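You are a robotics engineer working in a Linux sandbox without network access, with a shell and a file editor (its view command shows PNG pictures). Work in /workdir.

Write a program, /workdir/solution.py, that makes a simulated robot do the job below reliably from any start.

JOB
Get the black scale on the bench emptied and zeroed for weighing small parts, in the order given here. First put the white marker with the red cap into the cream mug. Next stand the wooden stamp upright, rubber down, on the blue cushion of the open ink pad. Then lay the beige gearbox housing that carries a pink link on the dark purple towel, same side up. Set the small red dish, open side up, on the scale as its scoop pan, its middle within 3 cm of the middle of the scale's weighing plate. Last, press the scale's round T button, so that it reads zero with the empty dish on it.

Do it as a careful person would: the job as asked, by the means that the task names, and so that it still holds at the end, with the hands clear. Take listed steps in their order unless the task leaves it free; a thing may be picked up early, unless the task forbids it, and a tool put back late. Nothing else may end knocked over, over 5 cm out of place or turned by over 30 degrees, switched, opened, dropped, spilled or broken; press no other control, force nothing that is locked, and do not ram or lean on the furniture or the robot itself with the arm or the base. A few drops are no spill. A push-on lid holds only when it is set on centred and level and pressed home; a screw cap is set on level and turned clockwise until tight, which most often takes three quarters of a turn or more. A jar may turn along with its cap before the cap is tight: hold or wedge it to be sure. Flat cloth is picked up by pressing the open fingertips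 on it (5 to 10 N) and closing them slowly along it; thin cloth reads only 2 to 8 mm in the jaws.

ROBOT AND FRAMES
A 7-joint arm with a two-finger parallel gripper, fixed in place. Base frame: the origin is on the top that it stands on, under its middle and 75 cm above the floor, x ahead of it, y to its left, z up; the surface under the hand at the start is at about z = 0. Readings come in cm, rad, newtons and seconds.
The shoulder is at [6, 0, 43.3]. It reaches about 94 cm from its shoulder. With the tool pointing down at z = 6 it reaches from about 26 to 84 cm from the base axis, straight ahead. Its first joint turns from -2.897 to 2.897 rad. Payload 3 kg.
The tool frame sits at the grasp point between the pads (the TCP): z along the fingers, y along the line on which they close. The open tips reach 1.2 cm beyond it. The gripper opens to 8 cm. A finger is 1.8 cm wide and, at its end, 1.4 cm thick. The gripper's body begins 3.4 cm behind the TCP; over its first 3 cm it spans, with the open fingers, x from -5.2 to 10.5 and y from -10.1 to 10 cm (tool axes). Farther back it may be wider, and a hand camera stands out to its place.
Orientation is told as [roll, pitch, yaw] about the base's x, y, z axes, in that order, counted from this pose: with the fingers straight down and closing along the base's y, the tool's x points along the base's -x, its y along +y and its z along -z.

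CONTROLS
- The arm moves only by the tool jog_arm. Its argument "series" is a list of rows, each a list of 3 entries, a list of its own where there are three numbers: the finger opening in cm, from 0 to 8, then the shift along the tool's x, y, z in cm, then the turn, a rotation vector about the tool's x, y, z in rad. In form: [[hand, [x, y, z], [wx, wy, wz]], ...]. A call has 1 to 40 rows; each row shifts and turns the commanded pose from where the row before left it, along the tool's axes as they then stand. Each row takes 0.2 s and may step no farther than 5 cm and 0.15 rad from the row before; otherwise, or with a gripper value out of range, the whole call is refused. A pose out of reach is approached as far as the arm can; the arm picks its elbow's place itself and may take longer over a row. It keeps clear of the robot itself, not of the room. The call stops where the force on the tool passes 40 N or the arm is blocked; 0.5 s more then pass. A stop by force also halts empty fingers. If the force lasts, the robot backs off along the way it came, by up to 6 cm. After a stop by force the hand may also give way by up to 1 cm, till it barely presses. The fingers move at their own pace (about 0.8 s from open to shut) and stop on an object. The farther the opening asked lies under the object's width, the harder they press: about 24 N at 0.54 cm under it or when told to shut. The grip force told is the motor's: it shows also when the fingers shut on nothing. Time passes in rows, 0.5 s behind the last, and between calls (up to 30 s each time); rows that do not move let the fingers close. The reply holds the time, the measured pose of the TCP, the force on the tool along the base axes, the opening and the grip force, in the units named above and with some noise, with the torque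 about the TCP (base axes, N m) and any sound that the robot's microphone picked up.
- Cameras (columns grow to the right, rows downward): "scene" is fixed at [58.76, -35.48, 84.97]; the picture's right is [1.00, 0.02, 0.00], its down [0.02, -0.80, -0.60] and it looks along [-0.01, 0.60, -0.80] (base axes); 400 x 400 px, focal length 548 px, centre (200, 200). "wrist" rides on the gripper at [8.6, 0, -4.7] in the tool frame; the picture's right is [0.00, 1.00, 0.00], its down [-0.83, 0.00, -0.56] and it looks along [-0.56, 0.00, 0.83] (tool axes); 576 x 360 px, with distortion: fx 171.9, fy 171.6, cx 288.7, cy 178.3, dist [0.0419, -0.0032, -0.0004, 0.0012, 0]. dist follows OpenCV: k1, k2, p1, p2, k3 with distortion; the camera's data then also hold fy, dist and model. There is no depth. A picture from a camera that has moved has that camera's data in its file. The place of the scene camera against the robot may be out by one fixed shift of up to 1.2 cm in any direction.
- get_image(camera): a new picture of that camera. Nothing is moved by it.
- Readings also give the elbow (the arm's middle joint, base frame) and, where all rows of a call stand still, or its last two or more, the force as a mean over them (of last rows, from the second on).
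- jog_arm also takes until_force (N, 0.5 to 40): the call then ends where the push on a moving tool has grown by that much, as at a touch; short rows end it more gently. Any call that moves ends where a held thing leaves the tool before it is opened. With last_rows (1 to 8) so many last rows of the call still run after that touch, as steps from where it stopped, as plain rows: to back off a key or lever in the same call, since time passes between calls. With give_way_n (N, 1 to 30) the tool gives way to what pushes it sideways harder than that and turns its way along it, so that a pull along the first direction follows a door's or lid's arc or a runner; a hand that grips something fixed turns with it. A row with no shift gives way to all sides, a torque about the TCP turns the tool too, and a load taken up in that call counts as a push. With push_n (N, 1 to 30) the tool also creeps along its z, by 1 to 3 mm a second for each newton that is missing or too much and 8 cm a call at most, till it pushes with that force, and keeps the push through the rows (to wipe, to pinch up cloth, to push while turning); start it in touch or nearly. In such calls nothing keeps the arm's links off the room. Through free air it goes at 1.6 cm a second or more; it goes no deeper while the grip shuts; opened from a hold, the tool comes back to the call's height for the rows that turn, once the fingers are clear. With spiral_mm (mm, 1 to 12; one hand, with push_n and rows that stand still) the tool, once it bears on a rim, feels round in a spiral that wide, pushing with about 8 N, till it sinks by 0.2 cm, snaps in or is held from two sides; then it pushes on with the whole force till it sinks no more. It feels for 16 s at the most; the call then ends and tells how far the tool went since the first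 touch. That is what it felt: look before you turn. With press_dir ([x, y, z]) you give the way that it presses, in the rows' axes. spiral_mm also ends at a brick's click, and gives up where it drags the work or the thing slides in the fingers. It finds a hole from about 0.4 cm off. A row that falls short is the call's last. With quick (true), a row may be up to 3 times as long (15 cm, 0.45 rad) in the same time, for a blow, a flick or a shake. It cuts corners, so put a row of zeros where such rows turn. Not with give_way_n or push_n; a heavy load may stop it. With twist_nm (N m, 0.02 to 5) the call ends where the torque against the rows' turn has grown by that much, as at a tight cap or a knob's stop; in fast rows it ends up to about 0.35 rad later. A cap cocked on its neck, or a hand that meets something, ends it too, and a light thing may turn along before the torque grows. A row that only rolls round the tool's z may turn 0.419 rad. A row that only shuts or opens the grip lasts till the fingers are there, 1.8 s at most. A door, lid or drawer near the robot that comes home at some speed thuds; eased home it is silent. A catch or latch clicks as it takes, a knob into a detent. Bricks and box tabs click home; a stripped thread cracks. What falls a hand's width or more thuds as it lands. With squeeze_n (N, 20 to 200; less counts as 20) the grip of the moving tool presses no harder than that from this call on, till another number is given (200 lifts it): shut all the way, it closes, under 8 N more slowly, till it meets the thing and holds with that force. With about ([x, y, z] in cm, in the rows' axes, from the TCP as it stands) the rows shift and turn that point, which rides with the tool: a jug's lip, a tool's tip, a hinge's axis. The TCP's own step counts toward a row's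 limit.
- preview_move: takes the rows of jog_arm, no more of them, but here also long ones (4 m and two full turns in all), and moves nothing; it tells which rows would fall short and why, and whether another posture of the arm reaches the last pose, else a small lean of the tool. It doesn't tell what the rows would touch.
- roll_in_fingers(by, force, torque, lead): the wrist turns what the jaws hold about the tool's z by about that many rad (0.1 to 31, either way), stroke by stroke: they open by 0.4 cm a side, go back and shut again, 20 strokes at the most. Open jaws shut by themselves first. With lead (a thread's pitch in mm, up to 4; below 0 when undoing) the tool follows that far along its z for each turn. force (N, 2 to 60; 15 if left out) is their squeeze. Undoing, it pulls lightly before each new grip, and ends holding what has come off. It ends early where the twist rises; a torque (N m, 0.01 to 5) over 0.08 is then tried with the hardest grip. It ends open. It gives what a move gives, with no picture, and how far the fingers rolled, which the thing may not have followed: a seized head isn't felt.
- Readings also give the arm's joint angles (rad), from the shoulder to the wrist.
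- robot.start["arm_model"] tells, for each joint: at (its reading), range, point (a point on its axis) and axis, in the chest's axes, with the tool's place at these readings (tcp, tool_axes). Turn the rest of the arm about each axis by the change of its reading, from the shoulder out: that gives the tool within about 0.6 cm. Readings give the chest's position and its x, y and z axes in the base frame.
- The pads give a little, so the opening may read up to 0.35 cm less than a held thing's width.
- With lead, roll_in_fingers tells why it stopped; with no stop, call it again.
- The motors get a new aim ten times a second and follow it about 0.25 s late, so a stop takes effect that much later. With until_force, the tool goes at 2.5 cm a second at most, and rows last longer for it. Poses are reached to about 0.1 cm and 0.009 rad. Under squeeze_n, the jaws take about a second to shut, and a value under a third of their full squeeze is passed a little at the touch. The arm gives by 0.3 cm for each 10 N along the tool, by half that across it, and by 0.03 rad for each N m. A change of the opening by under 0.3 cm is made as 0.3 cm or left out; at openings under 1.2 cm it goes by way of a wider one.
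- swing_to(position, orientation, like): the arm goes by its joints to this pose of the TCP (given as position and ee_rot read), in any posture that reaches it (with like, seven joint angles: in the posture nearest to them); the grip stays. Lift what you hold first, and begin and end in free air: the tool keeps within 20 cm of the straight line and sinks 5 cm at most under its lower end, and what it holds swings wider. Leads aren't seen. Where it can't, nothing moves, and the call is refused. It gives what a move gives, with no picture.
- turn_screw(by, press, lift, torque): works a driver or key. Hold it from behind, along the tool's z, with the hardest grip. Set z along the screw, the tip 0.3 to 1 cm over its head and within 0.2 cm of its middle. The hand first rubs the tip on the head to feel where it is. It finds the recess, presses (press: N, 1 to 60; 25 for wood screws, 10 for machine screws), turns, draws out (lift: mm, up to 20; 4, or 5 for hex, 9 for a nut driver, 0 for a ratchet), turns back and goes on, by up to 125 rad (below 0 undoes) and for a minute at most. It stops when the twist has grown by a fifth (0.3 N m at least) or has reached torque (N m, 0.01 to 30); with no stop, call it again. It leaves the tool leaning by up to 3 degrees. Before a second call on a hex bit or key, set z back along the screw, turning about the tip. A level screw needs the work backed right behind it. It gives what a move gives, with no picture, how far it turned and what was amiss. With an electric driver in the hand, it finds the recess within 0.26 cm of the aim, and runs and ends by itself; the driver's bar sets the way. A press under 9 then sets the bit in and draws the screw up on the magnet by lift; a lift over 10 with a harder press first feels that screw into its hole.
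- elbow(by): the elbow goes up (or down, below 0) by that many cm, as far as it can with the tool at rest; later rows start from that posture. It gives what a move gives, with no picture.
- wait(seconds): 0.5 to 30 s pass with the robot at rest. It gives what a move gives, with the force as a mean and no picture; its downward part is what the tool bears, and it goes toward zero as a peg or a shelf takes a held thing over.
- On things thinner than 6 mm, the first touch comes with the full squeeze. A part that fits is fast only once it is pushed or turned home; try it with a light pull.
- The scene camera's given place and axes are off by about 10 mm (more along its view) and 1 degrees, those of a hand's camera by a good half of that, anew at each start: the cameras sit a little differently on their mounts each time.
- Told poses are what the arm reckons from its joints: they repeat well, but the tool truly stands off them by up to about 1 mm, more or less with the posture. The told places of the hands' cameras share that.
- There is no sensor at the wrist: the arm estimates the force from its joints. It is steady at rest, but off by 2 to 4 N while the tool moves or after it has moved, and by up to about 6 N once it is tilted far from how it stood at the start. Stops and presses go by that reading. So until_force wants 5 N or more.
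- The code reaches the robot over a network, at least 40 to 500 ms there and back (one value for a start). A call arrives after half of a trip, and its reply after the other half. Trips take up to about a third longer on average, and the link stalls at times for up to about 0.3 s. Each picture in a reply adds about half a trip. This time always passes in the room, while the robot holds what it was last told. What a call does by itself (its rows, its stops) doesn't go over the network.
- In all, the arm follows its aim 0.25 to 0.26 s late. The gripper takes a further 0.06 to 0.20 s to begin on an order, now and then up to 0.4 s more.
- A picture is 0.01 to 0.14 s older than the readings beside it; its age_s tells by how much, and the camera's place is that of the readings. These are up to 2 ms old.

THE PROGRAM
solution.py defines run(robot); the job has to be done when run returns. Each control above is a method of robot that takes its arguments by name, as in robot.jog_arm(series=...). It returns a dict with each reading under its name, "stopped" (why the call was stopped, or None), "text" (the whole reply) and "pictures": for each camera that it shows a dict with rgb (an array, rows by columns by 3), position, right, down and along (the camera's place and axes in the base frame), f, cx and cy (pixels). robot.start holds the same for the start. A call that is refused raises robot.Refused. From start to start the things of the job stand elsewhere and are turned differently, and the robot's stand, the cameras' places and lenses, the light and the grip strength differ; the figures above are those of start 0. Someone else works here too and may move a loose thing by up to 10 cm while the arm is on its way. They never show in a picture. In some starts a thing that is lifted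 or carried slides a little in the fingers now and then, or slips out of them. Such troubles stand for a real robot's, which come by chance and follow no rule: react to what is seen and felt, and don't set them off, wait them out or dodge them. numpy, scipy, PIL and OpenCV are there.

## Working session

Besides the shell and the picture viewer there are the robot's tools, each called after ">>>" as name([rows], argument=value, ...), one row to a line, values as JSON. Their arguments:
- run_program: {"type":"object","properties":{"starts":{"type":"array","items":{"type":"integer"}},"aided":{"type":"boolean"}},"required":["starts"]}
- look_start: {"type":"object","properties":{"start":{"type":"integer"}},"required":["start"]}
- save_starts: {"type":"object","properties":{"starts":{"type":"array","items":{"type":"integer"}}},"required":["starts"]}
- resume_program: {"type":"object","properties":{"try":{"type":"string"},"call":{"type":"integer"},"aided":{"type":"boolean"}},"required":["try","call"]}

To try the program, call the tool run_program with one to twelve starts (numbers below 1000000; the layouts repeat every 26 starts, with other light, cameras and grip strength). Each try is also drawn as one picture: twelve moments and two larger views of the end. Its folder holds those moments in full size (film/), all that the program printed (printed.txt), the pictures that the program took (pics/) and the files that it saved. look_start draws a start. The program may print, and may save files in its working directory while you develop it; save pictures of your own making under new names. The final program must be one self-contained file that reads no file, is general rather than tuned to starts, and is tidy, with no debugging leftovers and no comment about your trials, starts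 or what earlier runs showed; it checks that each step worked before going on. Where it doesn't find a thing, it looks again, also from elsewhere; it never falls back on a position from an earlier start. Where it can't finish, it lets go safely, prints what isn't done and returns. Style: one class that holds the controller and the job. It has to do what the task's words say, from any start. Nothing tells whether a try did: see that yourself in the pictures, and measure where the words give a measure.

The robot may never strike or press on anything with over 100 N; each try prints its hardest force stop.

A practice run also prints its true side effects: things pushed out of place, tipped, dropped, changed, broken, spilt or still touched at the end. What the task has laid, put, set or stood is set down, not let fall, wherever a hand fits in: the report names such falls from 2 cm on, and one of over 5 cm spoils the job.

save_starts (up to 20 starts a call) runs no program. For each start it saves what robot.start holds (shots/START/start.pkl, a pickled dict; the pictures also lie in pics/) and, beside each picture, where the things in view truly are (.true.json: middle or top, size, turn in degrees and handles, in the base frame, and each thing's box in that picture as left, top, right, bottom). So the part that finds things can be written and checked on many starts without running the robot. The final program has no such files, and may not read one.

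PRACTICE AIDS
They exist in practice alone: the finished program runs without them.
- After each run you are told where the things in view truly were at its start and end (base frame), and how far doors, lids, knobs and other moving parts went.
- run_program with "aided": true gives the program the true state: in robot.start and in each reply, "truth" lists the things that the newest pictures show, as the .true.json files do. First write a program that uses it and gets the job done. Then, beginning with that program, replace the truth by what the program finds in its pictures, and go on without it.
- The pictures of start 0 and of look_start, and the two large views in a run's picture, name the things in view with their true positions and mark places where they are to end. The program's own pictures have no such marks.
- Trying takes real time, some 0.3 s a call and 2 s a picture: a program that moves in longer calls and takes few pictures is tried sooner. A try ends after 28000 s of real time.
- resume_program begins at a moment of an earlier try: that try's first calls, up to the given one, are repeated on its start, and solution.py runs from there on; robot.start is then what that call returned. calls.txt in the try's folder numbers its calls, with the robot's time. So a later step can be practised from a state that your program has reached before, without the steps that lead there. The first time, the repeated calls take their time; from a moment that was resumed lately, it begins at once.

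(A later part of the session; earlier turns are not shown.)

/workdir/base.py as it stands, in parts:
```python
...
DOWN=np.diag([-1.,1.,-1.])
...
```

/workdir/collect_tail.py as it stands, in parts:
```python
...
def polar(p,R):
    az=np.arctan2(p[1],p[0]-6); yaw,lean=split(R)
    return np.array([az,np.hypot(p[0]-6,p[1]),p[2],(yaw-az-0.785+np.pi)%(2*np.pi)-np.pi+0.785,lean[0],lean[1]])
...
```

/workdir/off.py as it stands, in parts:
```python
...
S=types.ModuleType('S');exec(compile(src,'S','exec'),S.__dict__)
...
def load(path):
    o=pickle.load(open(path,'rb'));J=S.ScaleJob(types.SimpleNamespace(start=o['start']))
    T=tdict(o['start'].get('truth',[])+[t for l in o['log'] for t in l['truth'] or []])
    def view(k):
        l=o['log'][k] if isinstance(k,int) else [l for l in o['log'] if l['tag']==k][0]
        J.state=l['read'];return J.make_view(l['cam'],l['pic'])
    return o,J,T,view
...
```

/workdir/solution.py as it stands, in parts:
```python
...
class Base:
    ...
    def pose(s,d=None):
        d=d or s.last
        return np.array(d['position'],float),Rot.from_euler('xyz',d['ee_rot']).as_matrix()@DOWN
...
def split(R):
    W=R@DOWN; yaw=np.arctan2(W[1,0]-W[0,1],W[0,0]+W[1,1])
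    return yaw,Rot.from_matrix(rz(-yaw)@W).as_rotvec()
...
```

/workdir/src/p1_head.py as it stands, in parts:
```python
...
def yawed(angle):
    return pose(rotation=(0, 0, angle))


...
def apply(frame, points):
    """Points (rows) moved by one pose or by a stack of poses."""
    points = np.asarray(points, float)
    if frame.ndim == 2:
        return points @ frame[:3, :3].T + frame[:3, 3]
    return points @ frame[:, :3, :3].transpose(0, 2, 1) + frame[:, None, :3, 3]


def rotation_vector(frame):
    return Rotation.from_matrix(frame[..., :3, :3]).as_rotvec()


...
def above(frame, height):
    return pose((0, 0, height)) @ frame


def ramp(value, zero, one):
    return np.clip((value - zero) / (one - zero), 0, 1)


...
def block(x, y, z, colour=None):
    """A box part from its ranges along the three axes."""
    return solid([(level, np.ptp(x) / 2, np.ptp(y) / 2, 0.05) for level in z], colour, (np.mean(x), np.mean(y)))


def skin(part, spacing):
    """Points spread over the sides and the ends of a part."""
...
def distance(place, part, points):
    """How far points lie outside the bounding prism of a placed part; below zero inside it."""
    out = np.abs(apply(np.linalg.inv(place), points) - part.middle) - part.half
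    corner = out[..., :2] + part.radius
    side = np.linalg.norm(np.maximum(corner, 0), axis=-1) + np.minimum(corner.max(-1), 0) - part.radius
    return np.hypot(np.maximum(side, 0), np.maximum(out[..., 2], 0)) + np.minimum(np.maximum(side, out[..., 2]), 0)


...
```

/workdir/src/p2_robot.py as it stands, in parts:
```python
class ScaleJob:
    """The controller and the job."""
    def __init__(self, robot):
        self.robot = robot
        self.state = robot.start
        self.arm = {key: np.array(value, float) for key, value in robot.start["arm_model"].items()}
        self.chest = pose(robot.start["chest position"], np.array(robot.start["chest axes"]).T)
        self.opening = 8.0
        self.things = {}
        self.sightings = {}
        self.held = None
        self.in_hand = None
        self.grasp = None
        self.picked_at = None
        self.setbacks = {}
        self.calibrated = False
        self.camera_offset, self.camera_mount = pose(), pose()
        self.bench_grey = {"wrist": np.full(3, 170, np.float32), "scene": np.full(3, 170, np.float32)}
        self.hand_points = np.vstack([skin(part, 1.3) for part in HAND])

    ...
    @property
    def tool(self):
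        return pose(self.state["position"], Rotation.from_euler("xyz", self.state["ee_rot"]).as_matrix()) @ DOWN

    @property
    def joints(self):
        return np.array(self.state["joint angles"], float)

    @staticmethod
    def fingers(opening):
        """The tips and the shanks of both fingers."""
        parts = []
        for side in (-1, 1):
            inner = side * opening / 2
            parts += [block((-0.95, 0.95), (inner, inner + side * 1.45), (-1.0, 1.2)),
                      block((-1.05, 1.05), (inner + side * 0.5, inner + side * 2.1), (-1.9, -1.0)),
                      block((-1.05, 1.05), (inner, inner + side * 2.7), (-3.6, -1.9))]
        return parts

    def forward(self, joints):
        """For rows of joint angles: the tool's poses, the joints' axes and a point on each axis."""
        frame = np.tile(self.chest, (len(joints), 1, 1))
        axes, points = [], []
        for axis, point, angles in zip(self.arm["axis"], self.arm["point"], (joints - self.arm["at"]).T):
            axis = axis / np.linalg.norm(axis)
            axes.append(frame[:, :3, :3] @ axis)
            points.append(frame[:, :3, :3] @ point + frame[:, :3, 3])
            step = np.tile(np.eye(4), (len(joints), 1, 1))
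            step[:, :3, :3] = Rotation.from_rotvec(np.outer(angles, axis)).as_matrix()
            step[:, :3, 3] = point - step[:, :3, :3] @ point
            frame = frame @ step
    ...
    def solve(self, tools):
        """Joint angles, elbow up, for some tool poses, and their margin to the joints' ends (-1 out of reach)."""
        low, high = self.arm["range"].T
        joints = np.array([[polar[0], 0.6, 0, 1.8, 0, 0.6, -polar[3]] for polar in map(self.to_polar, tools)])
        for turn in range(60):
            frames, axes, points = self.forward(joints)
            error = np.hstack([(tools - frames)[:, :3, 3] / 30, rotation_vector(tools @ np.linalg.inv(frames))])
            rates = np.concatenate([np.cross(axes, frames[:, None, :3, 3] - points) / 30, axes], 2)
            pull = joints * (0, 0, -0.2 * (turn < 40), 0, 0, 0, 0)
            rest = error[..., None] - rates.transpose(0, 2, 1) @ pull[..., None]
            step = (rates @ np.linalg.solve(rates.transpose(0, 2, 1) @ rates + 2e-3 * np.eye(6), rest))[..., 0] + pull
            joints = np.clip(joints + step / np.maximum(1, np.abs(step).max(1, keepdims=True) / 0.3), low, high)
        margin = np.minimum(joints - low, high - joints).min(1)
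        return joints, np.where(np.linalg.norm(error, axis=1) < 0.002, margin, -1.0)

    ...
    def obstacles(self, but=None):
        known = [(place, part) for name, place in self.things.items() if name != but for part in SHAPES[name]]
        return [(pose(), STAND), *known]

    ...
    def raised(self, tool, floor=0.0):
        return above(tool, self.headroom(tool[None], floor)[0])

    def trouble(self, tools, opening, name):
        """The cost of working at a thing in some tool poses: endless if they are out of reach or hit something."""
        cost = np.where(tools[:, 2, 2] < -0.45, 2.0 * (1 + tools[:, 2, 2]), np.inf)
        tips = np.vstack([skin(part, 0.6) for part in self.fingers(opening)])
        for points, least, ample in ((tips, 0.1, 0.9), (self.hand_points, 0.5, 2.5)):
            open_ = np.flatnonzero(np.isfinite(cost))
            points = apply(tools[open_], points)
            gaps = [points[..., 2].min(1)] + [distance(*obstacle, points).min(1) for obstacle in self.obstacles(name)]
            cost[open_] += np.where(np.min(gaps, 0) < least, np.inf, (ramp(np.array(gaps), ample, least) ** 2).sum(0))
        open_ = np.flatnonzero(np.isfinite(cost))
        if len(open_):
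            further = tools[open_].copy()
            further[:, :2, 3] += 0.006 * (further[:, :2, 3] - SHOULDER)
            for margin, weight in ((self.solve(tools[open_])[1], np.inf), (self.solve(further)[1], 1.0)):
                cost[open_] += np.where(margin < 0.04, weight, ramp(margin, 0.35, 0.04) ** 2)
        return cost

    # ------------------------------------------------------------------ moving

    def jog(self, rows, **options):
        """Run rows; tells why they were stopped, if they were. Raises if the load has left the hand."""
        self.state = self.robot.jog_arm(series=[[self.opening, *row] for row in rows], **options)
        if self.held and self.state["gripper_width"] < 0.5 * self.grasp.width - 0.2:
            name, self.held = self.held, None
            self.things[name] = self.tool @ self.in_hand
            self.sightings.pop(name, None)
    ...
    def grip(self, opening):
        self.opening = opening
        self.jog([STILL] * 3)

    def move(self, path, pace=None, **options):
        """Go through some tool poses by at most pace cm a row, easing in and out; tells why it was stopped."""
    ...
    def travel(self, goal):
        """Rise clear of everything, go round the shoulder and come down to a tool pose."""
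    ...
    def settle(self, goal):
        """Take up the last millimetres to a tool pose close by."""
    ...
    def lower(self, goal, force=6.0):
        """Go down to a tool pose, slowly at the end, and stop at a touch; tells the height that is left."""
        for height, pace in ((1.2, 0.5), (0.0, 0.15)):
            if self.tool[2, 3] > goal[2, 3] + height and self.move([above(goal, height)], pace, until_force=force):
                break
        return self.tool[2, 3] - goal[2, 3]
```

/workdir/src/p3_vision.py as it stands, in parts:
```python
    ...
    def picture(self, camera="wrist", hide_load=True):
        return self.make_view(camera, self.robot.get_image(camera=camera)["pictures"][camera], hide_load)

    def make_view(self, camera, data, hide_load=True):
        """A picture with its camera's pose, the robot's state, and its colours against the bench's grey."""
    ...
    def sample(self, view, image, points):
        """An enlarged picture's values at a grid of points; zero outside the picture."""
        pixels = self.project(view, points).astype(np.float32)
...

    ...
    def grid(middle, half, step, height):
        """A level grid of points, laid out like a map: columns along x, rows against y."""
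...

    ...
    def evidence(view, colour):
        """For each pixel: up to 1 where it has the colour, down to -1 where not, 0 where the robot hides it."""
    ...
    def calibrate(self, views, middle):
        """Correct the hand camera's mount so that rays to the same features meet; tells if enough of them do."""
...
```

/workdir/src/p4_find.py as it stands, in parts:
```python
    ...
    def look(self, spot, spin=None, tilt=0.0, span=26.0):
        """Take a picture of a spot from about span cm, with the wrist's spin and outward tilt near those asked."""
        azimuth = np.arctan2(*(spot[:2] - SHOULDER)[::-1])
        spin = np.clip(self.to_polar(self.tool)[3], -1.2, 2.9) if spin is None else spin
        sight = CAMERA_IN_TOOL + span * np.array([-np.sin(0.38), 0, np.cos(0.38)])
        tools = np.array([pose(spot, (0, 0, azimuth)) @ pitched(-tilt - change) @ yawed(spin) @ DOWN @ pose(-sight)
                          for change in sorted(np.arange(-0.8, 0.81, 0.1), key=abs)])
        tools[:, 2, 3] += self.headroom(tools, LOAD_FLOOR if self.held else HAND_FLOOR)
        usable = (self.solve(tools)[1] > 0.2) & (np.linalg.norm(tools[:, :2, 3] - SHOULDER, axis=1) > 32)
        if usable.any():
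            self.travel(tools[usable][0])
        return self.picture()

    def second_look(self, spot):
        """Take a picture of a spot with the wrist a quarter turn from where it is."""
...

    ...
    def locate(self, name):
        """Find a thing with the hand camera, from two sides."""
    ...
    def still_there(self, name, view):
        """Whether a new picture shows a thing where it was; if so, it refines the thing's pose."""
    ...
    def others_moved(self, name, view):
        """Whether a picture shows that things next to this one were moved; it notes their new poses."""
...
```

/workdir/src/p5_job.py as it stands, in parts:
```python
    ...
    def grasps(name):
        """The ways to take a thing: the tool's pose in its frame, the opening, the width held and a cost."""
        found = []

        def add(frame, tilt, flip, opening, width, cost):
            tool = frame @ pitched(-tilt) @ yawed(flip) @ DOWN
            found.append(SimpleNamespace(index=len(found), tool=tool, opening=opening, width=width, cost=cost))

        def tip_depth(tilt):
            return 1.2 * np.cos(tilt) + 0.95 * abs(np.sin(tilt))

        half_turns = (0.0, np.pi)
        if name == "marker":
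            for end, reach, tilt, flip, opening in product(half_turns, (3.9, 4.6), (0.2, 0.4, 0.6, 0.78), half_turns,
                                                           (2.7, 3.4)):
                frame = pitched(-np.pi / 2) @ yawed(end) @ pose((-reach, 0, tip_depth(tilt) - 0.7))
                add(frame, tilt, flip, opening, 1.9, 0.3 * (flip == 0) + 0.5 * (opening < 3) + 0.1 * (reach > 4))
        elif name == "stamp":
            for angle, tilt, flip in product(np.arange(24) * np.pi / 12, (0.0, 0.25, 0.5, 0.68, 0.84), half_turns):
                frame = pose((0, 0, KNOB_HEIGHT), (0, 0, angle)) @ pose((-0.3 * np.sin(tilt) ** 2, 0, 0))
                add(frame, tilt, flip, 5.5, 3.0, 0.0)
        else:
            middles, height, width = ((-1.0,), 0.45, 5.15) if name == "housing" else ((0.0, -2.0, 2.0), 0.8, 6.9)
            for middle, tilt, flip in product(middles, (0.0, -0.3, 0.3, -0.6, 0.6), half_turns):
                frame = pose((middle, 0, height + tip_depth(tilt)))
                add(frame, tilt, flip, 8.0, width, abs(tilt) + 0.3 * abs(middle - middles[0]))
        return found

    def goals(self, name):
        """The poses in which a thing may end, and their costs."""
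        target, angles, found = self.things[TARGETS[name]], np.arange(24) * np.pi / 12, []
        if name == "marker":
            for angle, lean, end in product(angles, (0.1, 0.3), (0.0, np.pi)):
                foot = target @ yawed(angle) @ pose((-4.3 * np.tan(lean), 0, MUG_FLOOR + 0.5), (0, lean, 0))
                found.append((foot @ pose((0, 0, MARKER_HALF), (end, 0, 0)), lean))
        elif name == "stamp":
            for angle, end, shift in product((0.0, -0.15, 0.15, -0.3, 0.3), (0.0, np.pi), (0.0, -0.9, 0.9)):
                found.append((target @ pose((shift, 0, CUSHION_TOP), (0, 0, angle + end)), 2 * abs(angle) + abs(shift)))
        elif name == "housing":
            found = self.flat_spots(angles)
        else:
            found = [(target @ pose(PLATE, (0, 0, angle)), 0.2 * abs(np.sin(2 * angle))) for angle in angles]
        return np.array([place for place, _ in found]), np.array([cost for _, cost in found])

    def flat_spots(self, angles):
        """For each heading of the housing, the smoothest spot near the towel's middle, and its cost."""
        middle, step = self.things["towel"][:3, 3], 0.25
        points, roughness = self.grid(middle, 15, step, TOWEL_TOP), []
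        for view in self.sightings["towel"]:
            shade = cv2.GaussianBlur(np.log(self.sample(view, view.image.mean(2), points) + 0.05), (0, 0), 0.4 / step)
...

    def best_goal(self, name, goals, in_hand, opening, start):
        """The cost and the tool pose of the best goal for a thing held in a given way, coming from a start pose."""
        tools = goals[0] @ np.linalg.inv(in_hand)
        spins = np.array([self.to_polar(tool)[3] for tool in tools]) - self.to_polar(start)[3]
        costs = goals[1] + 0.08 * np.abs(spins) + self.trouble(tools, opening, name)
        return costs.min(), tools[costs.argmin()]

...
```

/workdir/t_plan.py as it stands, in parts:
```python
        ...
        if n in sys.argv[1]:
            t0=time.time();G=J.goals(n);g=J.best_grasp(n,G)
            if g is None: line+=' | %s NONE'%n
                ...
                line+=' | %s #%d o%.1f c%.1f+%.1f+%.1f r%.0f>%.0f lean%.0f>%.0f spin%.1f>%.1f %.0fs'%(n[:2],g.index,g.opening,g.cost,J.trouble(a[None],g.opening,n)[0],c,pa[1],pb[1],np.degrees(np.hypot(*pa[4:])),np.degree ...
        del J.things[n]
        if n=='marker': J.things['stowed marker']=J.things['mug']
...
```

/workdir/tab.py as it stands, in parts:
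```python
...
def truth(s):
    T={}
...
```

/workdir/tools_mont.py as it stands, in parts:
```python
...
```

```bash
cd /workdir; python3 - <<'E'
r=open('src/p2_robot.py').read()
a=r.index('    @staticmethod\n    def to_polar');b=r.index('    @staticmethod\n    def from_polar')
r=r[:a]+'''    @staticmethod
    def heading(tools):
        """The azimuth of tool poses about the shoulder, and the wrist's spin against it."""
        upright = tools @ DOWN
        azimuth = np.arctan2(tools[..., 1, 3] - SHOULDER[1], tools[..., 0, 3] - SHOULDER[0])
        yaw = np.arctan2(upright[..., 1, 0] - upright[..., 0, 1], upright[..., 0, 0] + upright[..., 1, 1])
        return azimuth, (yaw - azimuth + 0.75 * np.pi) % (2 * np.pi) - 0.75 * np.pi

    def to_polar(self, tool):
        """A tool pose as azimuth, radius and height about the shoulder, the wrist's spin and two leans."""
        azimuth, spin = self.heading(tool)
        lean = rotation_vector(yawed(-azimuth - spin) @ tool @ DOWN)[:2]
        return np.array([azimuth, np.linalg.norm(tool[:2, 3] - SHOULDER), tool[2, 3], spin, *lean])

'''+r[b:]
r=r.replace('''        joints = np.array([[polar[0], 0.6, 0, 1.8, 0, 0.6, -polar[3]] for polar in map(self.to_polar, tools)])
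        for turn in range(60):''','''        azimuth, spin = self.heading(tools)
        joints = np.tile([0, 0.6, 0, 1.8, 0, 0.6, 0], (len(tools), 1))
        joints[:, 0], joints[:, 6] = azimuth, -spin
        for turn in range(45):''').replace('(turn < 40)','(turn < 25)')
a=r.index('    def trouble(');b=r.index('    # ------------------------------------------------------------------ moving')
r=r[:a]+'''    def strain(self, tools):
        """The cost of tool poses for their lean and their nearness to the arm's limits; endless out of reach."""
        cost = np.where(tools[:, 2, 2] < -0.45, 2.0 * (1 + tools[:, 2, 2]), np.inf)
        for stretch, beyond in ((0.0, np.inf), (0.006, 1.0)):
            left = np.flatnonzero(np.isfinite(cost))
            if len(left):
                trials = tools[left]
                trials[:, :2, 3] += stretch * (trials[:, :2, 3] - SHOULDER)
                margin = self.solve(trials)[1]
                cost[left] += np.where(margin < 0.04, beyond, ramp(margin, 0.35, 0.04) ** 2)
        return cost

    def crowding(self, tools, opening, name):
        """The cost of tool poses at a thing for their nearness to all else; endless if the hand would touch."""
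        cost = ramp(apply(tools, self.hand_points)[..., 2].min(1), 9.0, 3.0) ** 2
        tips = np.vstack([skin(part, 0.6) for part in self.fingers(opening)])
        for points, least, ample, weight in ((tips, 0.1, 0.9, 1.5), (self.hand_points, 0.5, 3.0, 3.0)):
            points = apply(tools, points)
            gaps = np.array([points[..., 2].min(1)] + [distance(*part, points).min(1) for part in self.obstacles(name)])
            cost += np.where(gaps.min(0) < least, np.inf, weight * ramp(gaps, ample, least) ** 2).reshape(len(gaps), -1).sum(0)
        return cost

'''+r[b:]
r=r.replace('''            cost += np.where(gaps.min(0) < least, np.inf, weight * ramp(gaps, ample, least) ** 2).reshape(len(gaps), -1).sum(0)
''','''            cost += np.where(gaps < least, np.inf, weight * ramp(gaps, ample, least) ** 2).sum(0)
''')
open('src/p2_robot.py','w').write(r)
j=open('src/p5_job.py').read()
a=j.index('    def best_goal(')
j=j[:a]+'''    def plan(self, name, place, grasps, costs, goals):
        """Of some grasps on a thing at a place, with their costs: the best, and its best goal. None if there is none."""
        holds = np.array([grasp.tool for grasp in grasps])[:, None]
        ends = goals[0] @ holds
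        totals = costs[:, None] + goals[1] + 0.08 * np.abs(self.heading(ends)[1] - self.heading(place @ holds)[1])
        totals[np.isfinite(totals)] += self.strain(ends[np.isfinite(totals)])
        best, least = None, np.inf
        for index in np.argsort(totals.min(1)):
            left = np.flatnonzero(totals[index] < least)
            if len(left):
                total = totals[index, left] + self.crowding(ends[index, left], grasps[index].opening, name)
                if total.min() < least:
                    best, least = (grasps[index], goals[0][left[total.argmin()]]), total.min()
        return best

    def best_grasp(self, name, goals):
        """The grasp with which a thing is best both taken and brought to one of the goals, with that goal, or None."""
        grasps = self.grasps(name)
        tools = np.array([self.things[name] @ grasp.tool for grasp in grasps])
        costs = np.array([grasp.cost + self.setbacks.get((name, grasp.index), 0.0) for grasp in grasps])
        costs += np.where(np.abs(tools[:, 2, 1]) < 0.15, self.strain(tools), np.inf)
        for opening in {grasp.opening for grasp in grasps}:
            same = np.isfinite(costs) & [grasp.opening == opening for grasp in grasps]
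            costs[same] += self.crowding(tools[same], opening, name)
        return self.plan(name, self.things[name], grasps, costs, goals)
'''
j=j.replace("0.3 * (flip == 0) + 0.5","0.15 * (flip == 0) + 0.5")
open('src/p5_job.py','w').write(j)
f=open('src/p4_find.py').read()
f=f.replace("self.to_polar(self.tool)[3]","self.heading(self.tool)[1]")
open('src/p4_find.py','w').write(f)
t=open('t_plan.py').read()
a=t.index("            t0=time.time()");b=t.index("        del J.things[n]")
t=t[:a]+'''            t0=time.time();r=J.best_grasp(n,J.goals(n))
            if r is None: line+=' | %s NONE'%n
            else:
                g,G=r;a=J.things[n]@g.tool;b=G@g.tool
                pa,pb=J.to_polar(a),J.to_polar(b)
                tips=np.vstack([S.skin(p,0.5) for p in J.fingers(g.opening)])
                def cl(T,P): return min(S.distance(J.things[k],p,S.apply(T,P)).min() for k in J.things if k not in(n,'scale','pad') for p in S.SHAPES[k])
                line+=' | %s #%d o%.1f cl%.1f/%.1f>%.1f r%.0f>%.0f lean%.0f>%.0f sp%.1f>%.1f %.0fs'%(n[:2],g.index,g.opening,cl(a,tips),cl(a,J.hand_points),cl(b,np.vstack([tips,J.hand_points])),pa[1],pb[1],np.degrees(np.hypot(*pa[4:])),np.degrees(np.hypot(*pb[4:])),pa[3],pb[3],time.time()-t0)
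'''+t[b:]
open('t_plan.py','w').write(t)
E
timeout 550 python3 t_plan.py marker; timeout 100 python3 t_plan.py stamp,dish 2 11 15 21;python3 -c "
from tab import *
for s in (2,21,1,8): T=truth(s);print(s,T['reject dish']['centre'],T['reject dish']['yaw'])"
```

```text
 0 | ma #51 o3.4 cl0.1/2.4>1.4 r68>46 lean11>61 sp2.9>2.9 1s
 1 | ma #51 o3.4 cl0.1/2.4>1.4 r49>54 lean11>61 sp2.8>3.0 1s
 2 | ma #59 o3.4 cl3.0/3.7>1.4 r71>45 lean34>38 sp-1.8>1.0 1s
 3 | ma #55 o3.4 cl2.3/1.7>1.4 r59>27 lean23>50 sp2.9>3.0 1s
 4 | ma #23 o3.4 cl3.6/2.5>1.4 r60>25 lean23>50 sp3.1>2.9 1s
 5 | ma #51 o3.4 cl0.2/2.4>1.4 r49>32 lean11>61 sp2.8>2.8 1s
 6 | ma #23 o3.4 cl0.4/2.4>1.4 r62>46 lean23>50 sp2.7>2.7 1s
 7 | ma #54 o2.7 cl0.2/2.5>1.4 r59>59 lean23>50 sp2.9>3.3 1s
 8 | ma #23 o3.4 cl1.6/0.6>1.4 r68>55 lean23>50 sp-0.2>-0.9 1s
 9 | ma #51 o3.4 cl0.1/2.4>1.4 r59>31 lean11>61 sp2.9>3.0 1s
10 | ma #51 o3.4 cl0.1/2.4>1.4 r49>26 lean11>61 sp2.8>2.8 1s
11 | ma #23 o3.4 cl2.3/1.8>1.4 r63>36 lean23>50 sp3.0>3.1 2s
12 | ma #31 o3.4 cl4.6/1.5>1.4 r58>35 lean45>28 sp-0.3>1.2 2s
13 | ma #49 o3.4 cl0.1/2.4>1.4 r68>43 lean11>61 sp-0.2>-0.1 1s
14 | ma #55 o3.4 cl0.5/1.8>1.4 r59>26 lean23>50 sp2.9>2.9 2s
15 | ma #55 o3.4 cl2.7/2.4>1.4 r64>45 lean23>50 sp2.9>2.9 1s
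16 | ma #55 o3.4 cl1.8/2.4>1.4 r68>49 lean23>50 sp2.9>2.9 1s
17 | ma #51 o3.4 cl0.1/2.4>1.4 r59>42 lean11>61 sp2.9>3.0 1s
18 | ma #51 o3.4 cl0.1/2.4>1.4 r59>30 lean11>61 sp2.9>2.9 1s
19 | ma #51 o3.4 cl0.1/2.4>1.4 r49>30 lean11>61 sp2.8>2.7 2s
20 | ma #51 o3.4 cl0.1/2.4>1.4 r59>40 lean11>61 sp2.9>2.7 1s
21 | ma #51 o3.4 cl0.2/2.4>1.4 r50>23 lean11>61 sp2.9>3.0 2s
22 | ma #51 o3.4 cl0.1/2.4>1.4 r64>64 lean11>61 sp2.9>2.1 1s
23 | ma #23 o3.4 cl4.7/1.0>1.4 r68>55 lean23>50 sp-0.2>0.9 2s
24 | ma #55 o3.4 cl1.3/2.0>1.4 r68>46 lean23>50 sp2.9>2.1 2s
25 | ma #51 o3.4 cl0.1/2.4>1.4 r59>26 lean11>61 sp2.9>2.9 1s
 2 | st #177 o5.5 cl4.2/4.1>19.8 r68>86 lean39>39 sp2.4>3.0 4s | dish NONE
11 | st #117 o5.5 cl5.6/4.1>15.2 r73>87 lean39>39 sp2.6>3.2 3s | di #0 o8.0 cl6.2/2.5>12.8 r49>70 lean0>0 sp2.1>2.8 1s
15 | st #197 o5.5 cl5.2/4.2>18.1 r76>87 lean39>39 sp3.3>3.0 2s | di #0 o8.0 cl9.3/5.5>14.8 r53>70 lean0>0 sp3.1>2.8 1s
21 | st #75 o5.5 cl6.6/5.5>32.9 r63>84 lean29>29 sp2.8>2.7 4s | di #0 o8.0 cl7.5/2.9>23.2 r26>56 lean0>0 sp2.2>2.8 1s
2 [25.0, 18.5, 1.3] 85.0
21 [31.0, -6.8, 1.3] 113.0
1 [29.4, 14.5, 1.3] -51.0
8 [23.9, 23.1, 1.3] 159.0
```

```bash
cd /workdir; cat > tmp/a.py <<'E'
import sys;sys.path.insert(0,'.')
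from off import *
ims=[]
for f in ('runs/005_start1/out.pkl','runs/005_start8/out.pkl'):
    o,J,T,view=load(f)
    V=[view(k) for k in('s0','s1','s2','s3')];c=T['parts scale pan']['top']
    J.calibrate(V,c)
    v=view('mug')
    # rectify onto the plane x=+0.9 of the tool (the face of the fingers toward the camera)
    ys=np.arange(-8,8,0.02);zs=np.arange(3,-4.5,-0.02)
    Y,Z=np.meshgrid(ys,zs);P=S.apply(v.tool,np.stack([np.full_like(Y,0.9),Y,Z],-1))
    im=np.clip(J.sample(v,v.image,P)*200,0,255).astype(np.uint8)[...,::-1].copy()
    for p in J.fingers(8.0):
        a=p.middle-p.half;b=p.middle+p.half
        cv2.rectangle(im,(int((a[1]+8)*50),int((3-a[2])*50)),(int((b[1]+8)*50),int((3-b[2])*50)),(0,255,0),1)
    ims.append(im)
cv2.imwrite('tmp/a.png',np.vstack(ims))
E
python3 tmp/a.py
```

```text
(no output)
```

View /workdir/tmp/a.png

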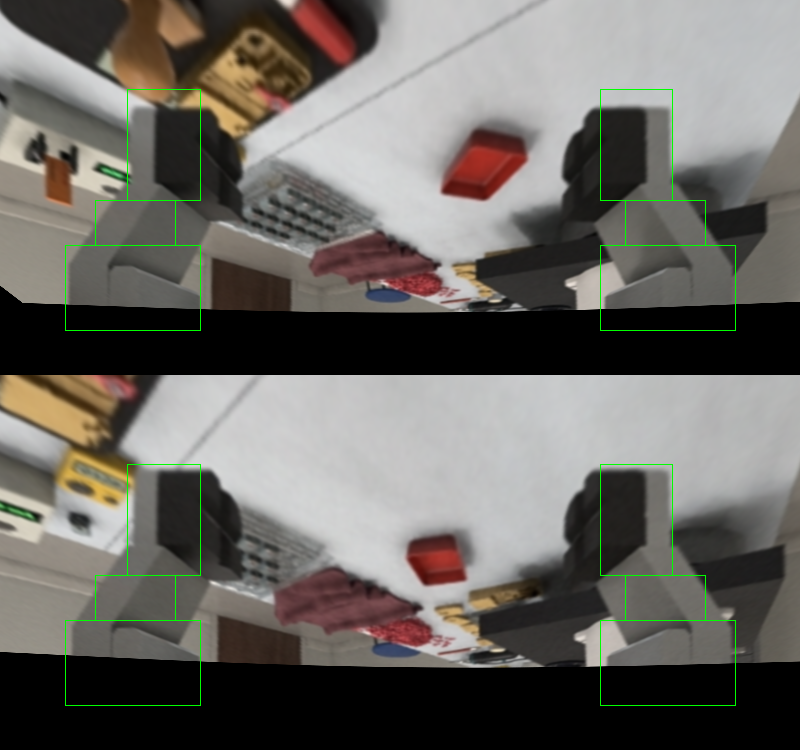

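```bash
cd /workdir; df -h . | tail -1; python3 - <<'E'
r=open('src/p2_robot.py').read()
a=r.index('            parts += [block((-0.95');b=r.index('        return parts')
r=r[:a]+'''            tip, neck, root = (block((-half, half), (inner, inner + side * thickness), span) for half, thickness, span
                               in ((0.95, 1.42, (-0.5, 1.2)), (1.0, 1.42, (-2.0, -0.5)), (1.05, 2.65, (-3.6, -2.0))))
            neck.points[:20, 1] += side * 1.2
            parts += [tip, neck, root]
'''+r[b:]
r=r.replace('"""The tips and the shanks of both fingers."""','"""The convex parts of both fingers."""')
r=r.replace('''        for stretch, beyond in''','''        cost += ramp(np.linalg.norm(tools[:, :2, 3] - SHOULDER, axis=1), 33, 22) ** 2
        for stretch, beyond in''')
open('src/p2_robot.py','w').write(r)
j=open('src/p5_job.py').read()
j=j.replace("(2.7, 3.4)):","(2.5, 3.4)):")
j=j.replace('''        else:
            middles, height, width = ((-1.0,), 0.45, 5.15) if name == "housing" else ((0.0, -2.0, 2.0), 0.8, 6.9)
            for middle, tilt, flip in product(middles, (0.0, -0.3, 0.3, -0.6, 0.6), half_turns):
                frame = pose((middle, 0, height + tip_depth(tilt)))
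                add(frame, tilt, flip, 8.0, width, abs(tilt) + 0.3 * abs(middle - middles[0]))
''','''        elif name == "housing":
            for tilt, flip in product(tilts, half_turns):
                add(pose((-1.0, 0, 0.45 + tip_depth(tilt))), tilt, flip, 8.0, 5.15, abs(tilt))
        else:
            for tilt, flip in product(tilts, half_turns):
                height = 0.85 + tip_depth(tilt)
                add(pose((0, 0, height)), tilt, flip, 8.0, 6.9, abs(tilt))
                for quarter, wall in enumerate((3.33, 4.83, 3.33, 4.83)):
                    frame = yawed(quarter * np.pi / 2) @ pose((0, wall, height), (-0.11, 0, 0))
                    add(frame, tilt, flip, 2.8, 0.25, 0.6 + abs(tilt))
''').replace("        half_turns = (0.0, np.pi)\n","        half_turns, tilts = (0.0, np.pi), (0.0, -0.3, 0.3, -0.6, 0.6)\n")
open('src/p5_job.py','w').write(j)
E
cat > src/p6_steps.py <<'E'

    # ------------------------------------------------------------------ picking and placing

    def pick(self, name):
        """Take a thing in a way that suits its goal, watching it while the hand comes down."""
        if name not in self.sightings:
            self.locate(name)
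        found = self.best_grasp(name, self.goals(name))
        if found is None:
            self.sightings.pop(name)
            raise RuntimeError(f"there is no way to take the {name} to its place")
        self.grasp = found[0]
        self.opening = self.grasp.opening
        self.setbacks[name, self.grasp.index] = self.setbacks.get((name, self.grasp.index), 0.0) + 0.3
        self.travel(self.raised(self.things[name] @ self.grasp.tool, HAND_FLOOR))
        for _ in range(2):
            view = self.picture()
            if not self.still_there(name, view) or self.others_moved(name, view):
                self.sightings.pop(name)
                raise RuntimeError(f"the {name} or a thing beside it was moved")
            hover = self.raised(self.things[name] @ self.grasp.tool)
            self.move([hover], 2.0)
        self.settle(hover)
        self.picked_at = self.things[name]
        self.sightings.pop(name)
        if self.lower(self.picked_at @ self.grasp.tool) > 0.4:
            raise RuntimeError(f"the fingers met something on their way down to the {name}")
        self.grip(0.0)
        if abs(self.state["gripper_width"] - self.grasp.width + 0.1) > 0.6:
            raise RuntimeError(f"the fingers did not close on the {name}")
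        self.held, self.in_hand = name, np.linalg.inv(self.grasp.tool)
        self.move([above(self.tool, 2.5)], 0.8)
        self.check_load()

    def check_load(self):
        self.picture(hide_load=False)

    def put(self, name):
        """Carry the held thing to its goal, see that the goal is still there, and set the thing down."""
        target = TARGETS[name]
        hold = SimpleNamespace(tool=np.linalg.inv(self.in_hand), opening=self.grasp.opening)
        found = self.plan(name, self.tool @ self.in_hand, [hold], np.zeros(1), self.goals(name))
        if found is None:
            self.put_back()
            raise RuntimeError(f"the {name} can't be brought to its place as it is held")
        self.travel(self.raised(found[1] @ hold.tool, LOAD_FLOOR))
        if not self.still_there(target, self.picture()):
            self.sightings.pop(target)
            raise RuntimeError(f"the {target} was moved")
        self.check_load()
        self.set_down(found[1], 2.8 if name == "housing" else 1.5)

    def set_down(self, place, slack):
        """Lower the held thing to a pose and let go once it rests there, or by at most slack cm higher."""
        tool = place @ np.linalg.inv(self.in_hand)
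        hover = self.raised(tool)
        self.move([hover], 1.5)
        self.settle(hover)
        if self.lower(above(tool, -0.3)) > slack + 0.3:
            raise RuntimeError(f"the {self.held} met something on its way down")
        self.let_go()

    def let_go(self):
        """Open the fingers a little and lift them clear."""
        if self.held:
            self.things[self.held], self.held = self.tool @ self.in_hand, None
        if self.grasp:
            self.grip(max(self.grasp.opening, 3.4))
        self.move([above(self.tool, 4.0)], 1.0)
        self.move([self.raised(self.tool, HAND_FLOOR)], 3.0)

    def put_back(self):
        """Return the held thing to where it was taken."""
        self.travel(self.raised(self.picked_at @ np.linalg.inv(self.in_hand), LOAD_FLOOR))
        self.set_down(self.picked_at, 2.0)

    def in_place(self, name):
        """Whether the hand camera shows a thing where it is to end."""
        target = self.things[TARGETS[name]]
        if name == "marker":
            return self.marker_in_mug()
        self.locate(name)
        local = np.linalg.inv(target) @ self.things[name]
        if name == "stamp":
            return local[2, 2] > 0.9 and (np.abs(apply(local, SHAPES[name][-1].points)[:, :2]) < (4.9, 3.0)).all()
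        if name == "housing":
            return np.linalg.norm(local[:2, 3]) < 7.5
        return np.linalg.norm(local[:2, 3] - PLATE[:2]) < 1.8

    def marker_in_mug(self):
        """Whether two pictures agree that one of the marker's red ends stands over the mug's rim."""
        self.things["stowed marker"] = mug = self.things["mug"]
        spot = apply(mug, (0, 0, 8.0))
        views = [self.look(spot, span=20), self.second_look(spot)]
        points = np.vstack([self.grid(spot, 5.5, 0.2, height) for height in np.arange(10.5, 14.1, 0.3)])
        if (np.min([self.sample(view, self.evidence(view, "red"), points) for view in views], 0) > 0.5).sum() > 30:
            del self.things["marker"]
            return True
        del self.things["stowed marker"]
        return False

    def transfer(self, name):
        """Bring a thing to its place, starting anew after each mishap."""
        for _ in range(TRIES):
            try:
                if TARGETS[name] not in self.sightings:
                    self.locate(TARGETS[name])
                if not self.held:
                    self.pick(name)
                self.put(name)
                if self.in_place(name):
                    return
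                self.sightings.pop(TARGETS[name])
                print(f"The {name} did not come to rest in its place.")
            except RuntimeError as mishap:
                print(f"Starting anew, since {mishap}.")
                if not self.held and self.opening == 0:
                    self.let_go()
        raise LookupError(f"the {name} could not be brought to its place")

    # ------------------------------------------------------------------ zeroing the scale

    def press_button(self, force):
        """Press the T button with the shut fingers."""
        tools = np.array([self.things["scale"] @ pose(BUTTON, (0, 0, angle)) @ DOWN @ pose((0, 0, -1.2))
                          for angle in np.arange(8) * np.pi / 4])
        outward = tools[:, :3, 0] @ self.things["scale"][:3, 0]
        costs = self.strain(tools) + self.crowding(tools, 0.0, "scale") + outward
        self.opening = 0.0
        self.travel(self.raised(tools[costs.argmin()], HAND_FLOOR))
        if not self.still_there("scale", self.picture()):
            raise RuntimeError("the scale was moved")
        hover = above(tools[costs.argmin()], 2.0)
        self.move([hover], 2.0, until_force=10.0)
        self.settle(hover)
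        self.lower(above(hover, -2.55), force)
        self.move([hover], 1.0)

    def reads_zero(self):
        self.opening = 8.0
        self.look(apply(self.things["scale"], DISPLAY), span=20)
        return True

    def tare(self):
        """Zero the scale with the dish on it."""
        for force in (7.0, 10.0, 14.0, 14.0):
            try:
                self.locate("scale")
                self.press_button(force)
                if self.reads_zero():
                    return
            except RuntimeError as mishap:
                print(f"Starting anew, since {mishap}.")
        raise LookupError("the scale does not read zero")

    # ------------------------------------------------------------------ the job

    def run(self):
        left = ["marker into the mug", "stamp onto the ink pad", "housing onto the towel", "dish onto the scale",
                "zeroing the scale"]
        try:
            self.first_scene = self.make_view("scene", self.robot.start["pictures"]["scene"])
            for name in ("scale", "mug", "pad"):
                self.locate(name)
            for name in TARGETS:
                self.transfer(name)
                left.pop(0)
            self.tare()
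            print("Done: the scale is emptied and reads zero with the dish on it.")
        except (LookupError, RuntimeError, self.robot.Refused) as failure:
            print(f"Stopped, since {failure}. Not done: {', '.join(left)}.")
            self.give_up()

    def give_up(self):
        """Set down what the hand holds, and lift the hand clear."""
        with suppress(RuntimeError, self.robot.Refused):
            if self.held:
                self.put_back()
        with suppress(RuntimeError, self.robot.Refused):
            if self.held:
                self.lower(above(self.tool, 1.0 - self.tool[2, 3]))
            self.let_go()


def run(robot):
    ScaleJob(robot).run()
E
cat > dev_tail.py <<'E'


# ---- development harness (not part of the final program)
import pickle as _pk, time as _tm, traceback as _tb
_LOG, _TR = [], []
def _say(*a): _TR.append(' '.join(str(x) for x in a))
def _r(x, n=1): return np.round(np.asarray(x, float), n).tolist()
class _Proxy:
    def __init__(s, robot): s._r = robot; s.start = robot.start; s.Refused = robot.Refused; s.n = 0; s.last = None
    def __getattr__(s, k):
        f = getattr(s._r, k)
        def call(**kw):
            d = f(**kw); s.n += 1; s.last = d
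            if 'position' in d:
                o = {a: b for a, b in kw.items() if a in ('until_force',)}
                _say('   #%d %s t%.0f n%d' % (s.n, k[:3], d['clock'], len(kw.get('series', []))), o or '', _r(d['position'], 2), 'F', _r(d['force']), 'w', d['gripper_width'], 'g', d['grasp_force'], 'j3 %.2f' % d['joint angles'][2],
                     'STOP ' + str(d['stopped']) if d['stopped'] else '', {a: b for a, b in d.items() if a not in ('position','ee_rot','force','moment','gripper_width','grasp_force','joint angles','elbow','clock','stopped','text','pictures','truth','chest position','chest axes','mean force')} or '')
            return d
        return call
def _wrap(name):
    f = getattr(ScaleJob, name)
    def g(self, *a, **k):
        args = [x for x in a if isinstance(x, (str, float, int))]
        _say(name, *args); self._ctx = getattr(self, '_ctx', []) + [name + ''.join(':' + str(x) for x in args[:1])]
        try: r = f(self, *a, **k)
        except Exception as e: _say(' <-', name, 'RAISED', e); raise
        finally: self._ctx = self._ctx[:-1]
        if name in ('recognise', 'still_there', 'locate') and a[0] in self.things: _say(' <-', name, a[0], r, _r(self.things[a[0]][:3, 3], 2))
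        elif name == 'best_grasp': _say(' <-', name, r and (r[0].index, r[0].opening))
        elif isinstance(r, (bool, float, np.bool_)): _say(' <-', name, r)
        return r
    setattr(ScaleJob, name, g)
for _n in 'locate recognise calibrate still_there others_moved best_grasp pick put put_back set_down let_go lower check_load in_place press_button reads_zero'.split(): _wrap(_n)
_pic = ScaleJob.picture
def _picture(self, camera='wrist', hide_load=True):
    v = _pic(self, camera, hide_load); d = self.robot.last; p = dict(d['pictures'][camera]); p['rgb'] = cv2.imencode('.png', np.asarray(p['rgb']))[1]
    _say('   pic', len(_LOG), camera, '#%d' % self.robot.n)
    _LOG.append(dict(tag='/'.join(getattr(self, '_ctx', [])), cam=camera, pic=p, hide=hide_load, truth=d.get('truth'), read={k: x for k, x in self.state.items() if k not in ('pictures', 'truth')},
                     J=dict(things=dict(self.things), held=self.held, in_hand=self.in_hand, calibrated=self.calibrated, camera_offset=self.camera_offset, camera_mount=self.camera_mount, bench_grey=dict(self.bench_grey), grasp=self.grasp, opening=self.opening)))
    return v
ScaleJob.picture = _picture
def run(robot):
    t0 = _tm.process_time()
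    try: ScaleJob(_Proxy(robot)).run()
    except Exception: print(_tb.format_exc()[-900:])
    _say('cpu %.0f' % (_tm.process_time() - t0))
    open('trace.txt', 'w').write('\n'.join(_TR) + '\n'); _pk.dump(dict(start=robot.start, log=_LOG), open('out.pkl', 'wb'))
E
cat > build.sh <<'E'
#!/bin/bash
# ./build.sh [dev]
cd /workdir; cat src/p*.py > solution.py; [ "$1" = dev ] && cat dev_tail.py >> solution.py; python3 -m py_compile solution.py && wc -l solution.py
E
chmod +x build.sh; sed -i 's/^        self.setbacks = {}$/        self.setbacks = {}\n        self.first_scene = None/' src/p2_robot.py; ./build.sh dev; timeout 550 python3 t_plan.py marker,dish 0 2 7 8 10 21 23
```

```text
/dev/vda        252G  1.6G   80G   2% /
1081 solution.py
 0 | ma #54 o2.5 cl0.3/2.2>1.4 r68>46 lean23>50 sp2.9>2.9 1s | di #5 o8.0 cl13.9/9.7>4.1 r58>75 lean0>0 sp2.5>2.8 1s
 2 | ma #59 o3.4 cl3.0/3.7>1.4 r71>45 lean34>38 sp-1.8>1.0 2s | di #9 o2.8 cl11.6/6.5>15.3 r30>67 lean6>6 sp2.2>2.7 1s
 7 | ma #54 o2.5 cl0.3/2.5>1.4 r59>59 lean23>50 sp2.9>3.3 1s | di #5 o8.0 cl21.9/19.2>10.4 r35>65 lean0>0 sp1.2>1.2 1s
 8 | ma #54 o2.5 cl0.3/1.5>1.4 r59>53 lean23>50 sp2.9>2.7 1s | di #20 o8.0 cl10.2/8.9>4.7 r29>65 lean17>17 sp1.9>1.2 1s
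10 | ma #50 o2.5 cl0.3/2.4>1.4 r49>28 lean11>61 sp2.8>1.4 1s | di #5 o8.0 cl8.6/6.8>15.2 r31>56 lean0>0 sp-1.0>-0.4 1s
21 | ma #50 o2.5 cl0.4/2.4>1.4 r50>24 lean11>61 sp2.9>1.9 2s | di #0 o8.0 cl7.6/2.9>23.2 r26>56 lean0>0 sp2.2>2.8 1s
23 | ma #54 o2.5 cl0.3/2.2>1.4 r59>53 lean23>50 sp2.9>3.0 1s | di #0 o8.0 cl21.7/18.8>15.8 r50>65 lean0>0 sp0.5>1.2 1s
```

>>> run_program(starts=[0], aided=true)

```text
start 0: the program ran to its end; ended at 78 s after 48 calls; force stops 0; side effects: none; picture: runs/006_start0/film.png
truly, at the start (base frame, cm): marker pen middle [77.0, 16.2, 2.7], turned 180.0 degrees; mug middle [53.1, 0.7, 4.8], turned -102.0 degrees; rubber stamp middle [80.7, 23.7, 5.7], turned 62.0 degrees; ink pad top [78.0, 6.7, 1.4], turned -156.0 degrees; housing with a loose link middle [72.8, 25.4, 2.9], turned 180.0 degrees; microfibre towel middle [30.1, 49.8, 0.9], its own corners [[31.9, 53.3, 0.3], [18.1, 62.7, 0.1], [17.9, 37.5, 0.4], [41.1, 37.3, 0.8]], 73% lying open; reject dish middle [57.0, 27.8, 1.3], turned -8.0 degrees; parts scale pan top [77.0, 22.7, 1.8], turned 180.0 degrees; parts scale tare button middle [71.5, 33.1, 1.9], slid to -0.0 (shut 0.0, open 0.2)
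truly, at the end (base frame, cm): marker pen middle [77.0, 16.2, 2.7], turned 180.0 degrees; mug middle [53.1, 0.7, 4.8], turned -102.0 degrees; rubber stamp middle [80.7, 23.7, 5.7], turned 62.0 degrees; ink pad top [78.0, 6.7, 1.4], turned -156.0 degrees; housing with a loose link middle [72.8, 25.4, 2.9], turned 180.0 degrees; microfibre towel middle [30.1, 49.8, 0.9], its own corners [[31.9, 53.3, 0.3], [18.1, 62.7, 0.1], [17.9, 37.5, 0.4], [41.1, 37.3, 0.8]], 73% lying open; reject dish middle [57.0, 27.8, 1.3], turned -8.0 degrees; parts scale pan top [77.0, 22.7, 1.8], turned 180.0 degrees; parts scale tare button middle [71.5, 33.1, 1.9], slid to -0.0 (shut 0.0, open 0.2)
truly, parts that move: parts scale tare button slides from 0 (shut) to 2 (open) mm: -0 at the start, -0 to -0 on the way, -0 at the end; contact arm turns from -4 (shut) to 100 (open) degrees: 100 at the start, 100 to 100 on the way, 100 at the end; count key slides from 0 (shut) to 2 (open) mm: -0 at the start, -0 to -0 on the way, -0 at the end; zero key slides from 0 (shut) to 2 (open) mm: -0 at the start, -0 to -0 on the way, -0 at the end
Stopped, since the scale was not found. Not done: marker into the mug, stamp onto the ink pad, housing onto the towel, dish onto the scale, zeroing the scale.
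```

```bash
cd /workdir; ls runs/006_start0; cut -c1-220 runs/006_start0/trace.txt | head -50
```

```text
calls.txt
film
film.png
out.pkl
pics
printed.txt
solution.py
trace.txt
locate scale
   pic 0 scene #1
   #2 jog t5 n19  [29.46, 49.62, 19.38] F [2.4, 0.9, 1.8] w 8.0 g 0.0 j3 0.31  {"joints allow a turn about the tool's z of": [3.142, -4.014]}
   pic 1 wrist #3
   #4 jog t9 n16  [76.87, 24.42, 19.33] F [1.6, 0.8, 1.8] w 8.0 g 0.1 j3 0.04  {"joints allow a turn about the tool's z of": [2.618, -3.665]}
   pic 2 wrist #5
   #6 jog t11 n6  [73.64, 23.84, 20.34] F [1.3, 1.4, 1.0] w 8.0 g 0.1 j3 -0.02  {"joints allow a turn about the tool's z of": [2.443, -4.014]}
   pic 3 wrist #7
   #8 jog t15 n14  [69.65, 21.4, 19.07] F [-0.3, 0.5, 1.5] w 8.0 g 0.0 j3 0.18  {"joints allow a turn about the tool's z of": [4.363, -2.967]}
   pic 4 wrist #9
   #10 jog t17 n7  [78.64, 24.46, 20.33] F [1.1, 0.9, 2.0] w 8.0 g 0.1 j3 0.33  {"joints allow a turn about the tool's z of": [3.84, -2.269]}
   pic 5 wrist #11
   #12 jog t21 n14  [69.43, 22.2, 19.19] F [-1.1, 0.2, 0.9] w 8.0 g 0.1 j3 0.35  {"joints allow a turn about the tool's z of": [5.934, -1.571]}
   pic 6 wrist #13
   #14 jog t23 n7  [77.57, 25.09, 20.5] F [0.7, 1.9, 2.0] w 8.0 g 0.0 j3 0.59  {"joints allow a turn about the tool's z of": [5.236, -0.873]}
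   pic 7 wrist #15
calibrate
 <- calibrate True
recognise scale 8
 <- recognise False
   #16 jog t31 n29  [32.08, -68.16, 19.9] F [1.7, 2.1, 0.4] w 8.0 g 0.1 j3 0.18  {"joints allow a turn about the tool's z of": [5.411, -1.047]}
   pic 8 wrist #17
   #18 jog t34 n10  [56.76, -52.59, 19.33] F [-0.3, 0.6, 0.6] w 8.0 g 0.1 j3 0.28  {"joints allow a turn about the tool's z of": [5.411, -1.047]}
   pic 9 wrist #19
   #20 jog t37 n10  [73.2, -28.61, 19.59] F [-0.1, 1.4, 0.9] w 8.0 g 0.1 j3 0.39  {"joints allow a turn about the tool's z of": [5.236, -1.047]}
   pic 10 wrist #21
   #22 jog t40 n10  [78.79, -0.26, 19.37] F [1.6, 1.3, -0.4] w 8.0 g 0.1 j3 0.48  {"joints allow a turn about the tool's z of": [5.236, -1.047]}
   pic 11 wrist #23
   #24 jog t42 n10  [73.35, 28.24, 19.49] F [-0.2, 1.3, 0.6] w 8.0 g 0.1 j3 0.57  {"joints allow a turn about the tool's z of": [5.236, -1.047]}
   pic 12 wrist #25
   #26 jog t45 n10  [56.98, 52.13, 19.38] F [1.7, 0.8, 2.0] w 8.0 g 0.0 j3 0.67  {"joints allow a turn about the tool's z of": [5.236, -1.222]}
   pic 13 wrist #27
   #28 jog t48 n10  [32.7, 68.0, 19.47] F [0.3, 0.6, 1.6] w 8.0 g 0.0 j3 0.74  {"joints allow a turn about the tool's z of": [5.236, -1.222]}
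   pic 14 wrist #29
   #30 jog t52 n15  [-7.56, 40.52, 19.15] F [2.1, 1.5, 2.0] w 8.0 g 0.1 j3 1.16  {"joints allow a turn about the tool's z of": [4.887, -1.571]}
   #31 jog t53 n5  [-7.5, 40.49, 25.28] F [-0.1, 1.3, 1.5] w 8.0 g 0.0 j3 1.56  {"joints allow a turn about the tool's z of": [4.887, -1.571]}
   #32 swi t57 n0  [-7.52, 40.44, 25.32] F [1.4, 0.7, 0.9] w 8.0 g 0.0 j3 0.29  
   #33 jog t58 n5  [-7.56, 40.5, 19.1] F [-0.5, 2.2, 1.4] w 8.0 g 0.1 j3 0.27  {"joints allow a turn about the tool's z of": [5.236, -1.571]}
   pic 15 wrist #34
   #35 jog t61 n9  [15.73, 42.03, 19.47] F [1.7, 1.5, 0.4] w 8.0 g 0.1 j3 0.02  {"joints allow a turn about the tool's z of": [5.585, -0.873]}
   pic 16 wrist #36
   #37 jog t64 n9  [36.05, 30.64, 19.41] F [-0.1, 0.4, 0.2] w 8.0 g 0.0 j3 -0.15  {"joints allow a turn about the tool's z of": [5.76, -0.698]}
   pic 17 wrist #38
   #39 jog t66 n9  [47.89, 10.39, 19.48] F [-0.4, 1.7, 2.3] w 8.0 g 0.0 j3 -0.40  {"joints allow a turn about the tool's z of": [5.76, -0.698]}
   pic 18 wrist #40
   #41 jog t69 n9  [46.96, -12.95, 19.5] F [1.1, 0.7, 1.4] w 8.0 g 0.1 j3 -0.66  {"joints allow a turn about the tool's z of": [5.76, -0.524]}
   pic 19 wrist #42
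   #43 jog t71 n9  [34.12, -32.4, 19.43] F [1.5, -0.5, 1.1] w 8.0 g 0.0 j3 -0.83  {"joints allow a turn about the tool's z of": [5.76, -0.524]}
   pic 20 wrist #44
   #45 jog t74 n9  [13.1, -42.51, 19.38] F [0.6, 1.0, 1.2] w 8.0 g 0.0 j3 -0.98  {"joints allow a turn about the tool's z of": [5.76, -0.524]}
```

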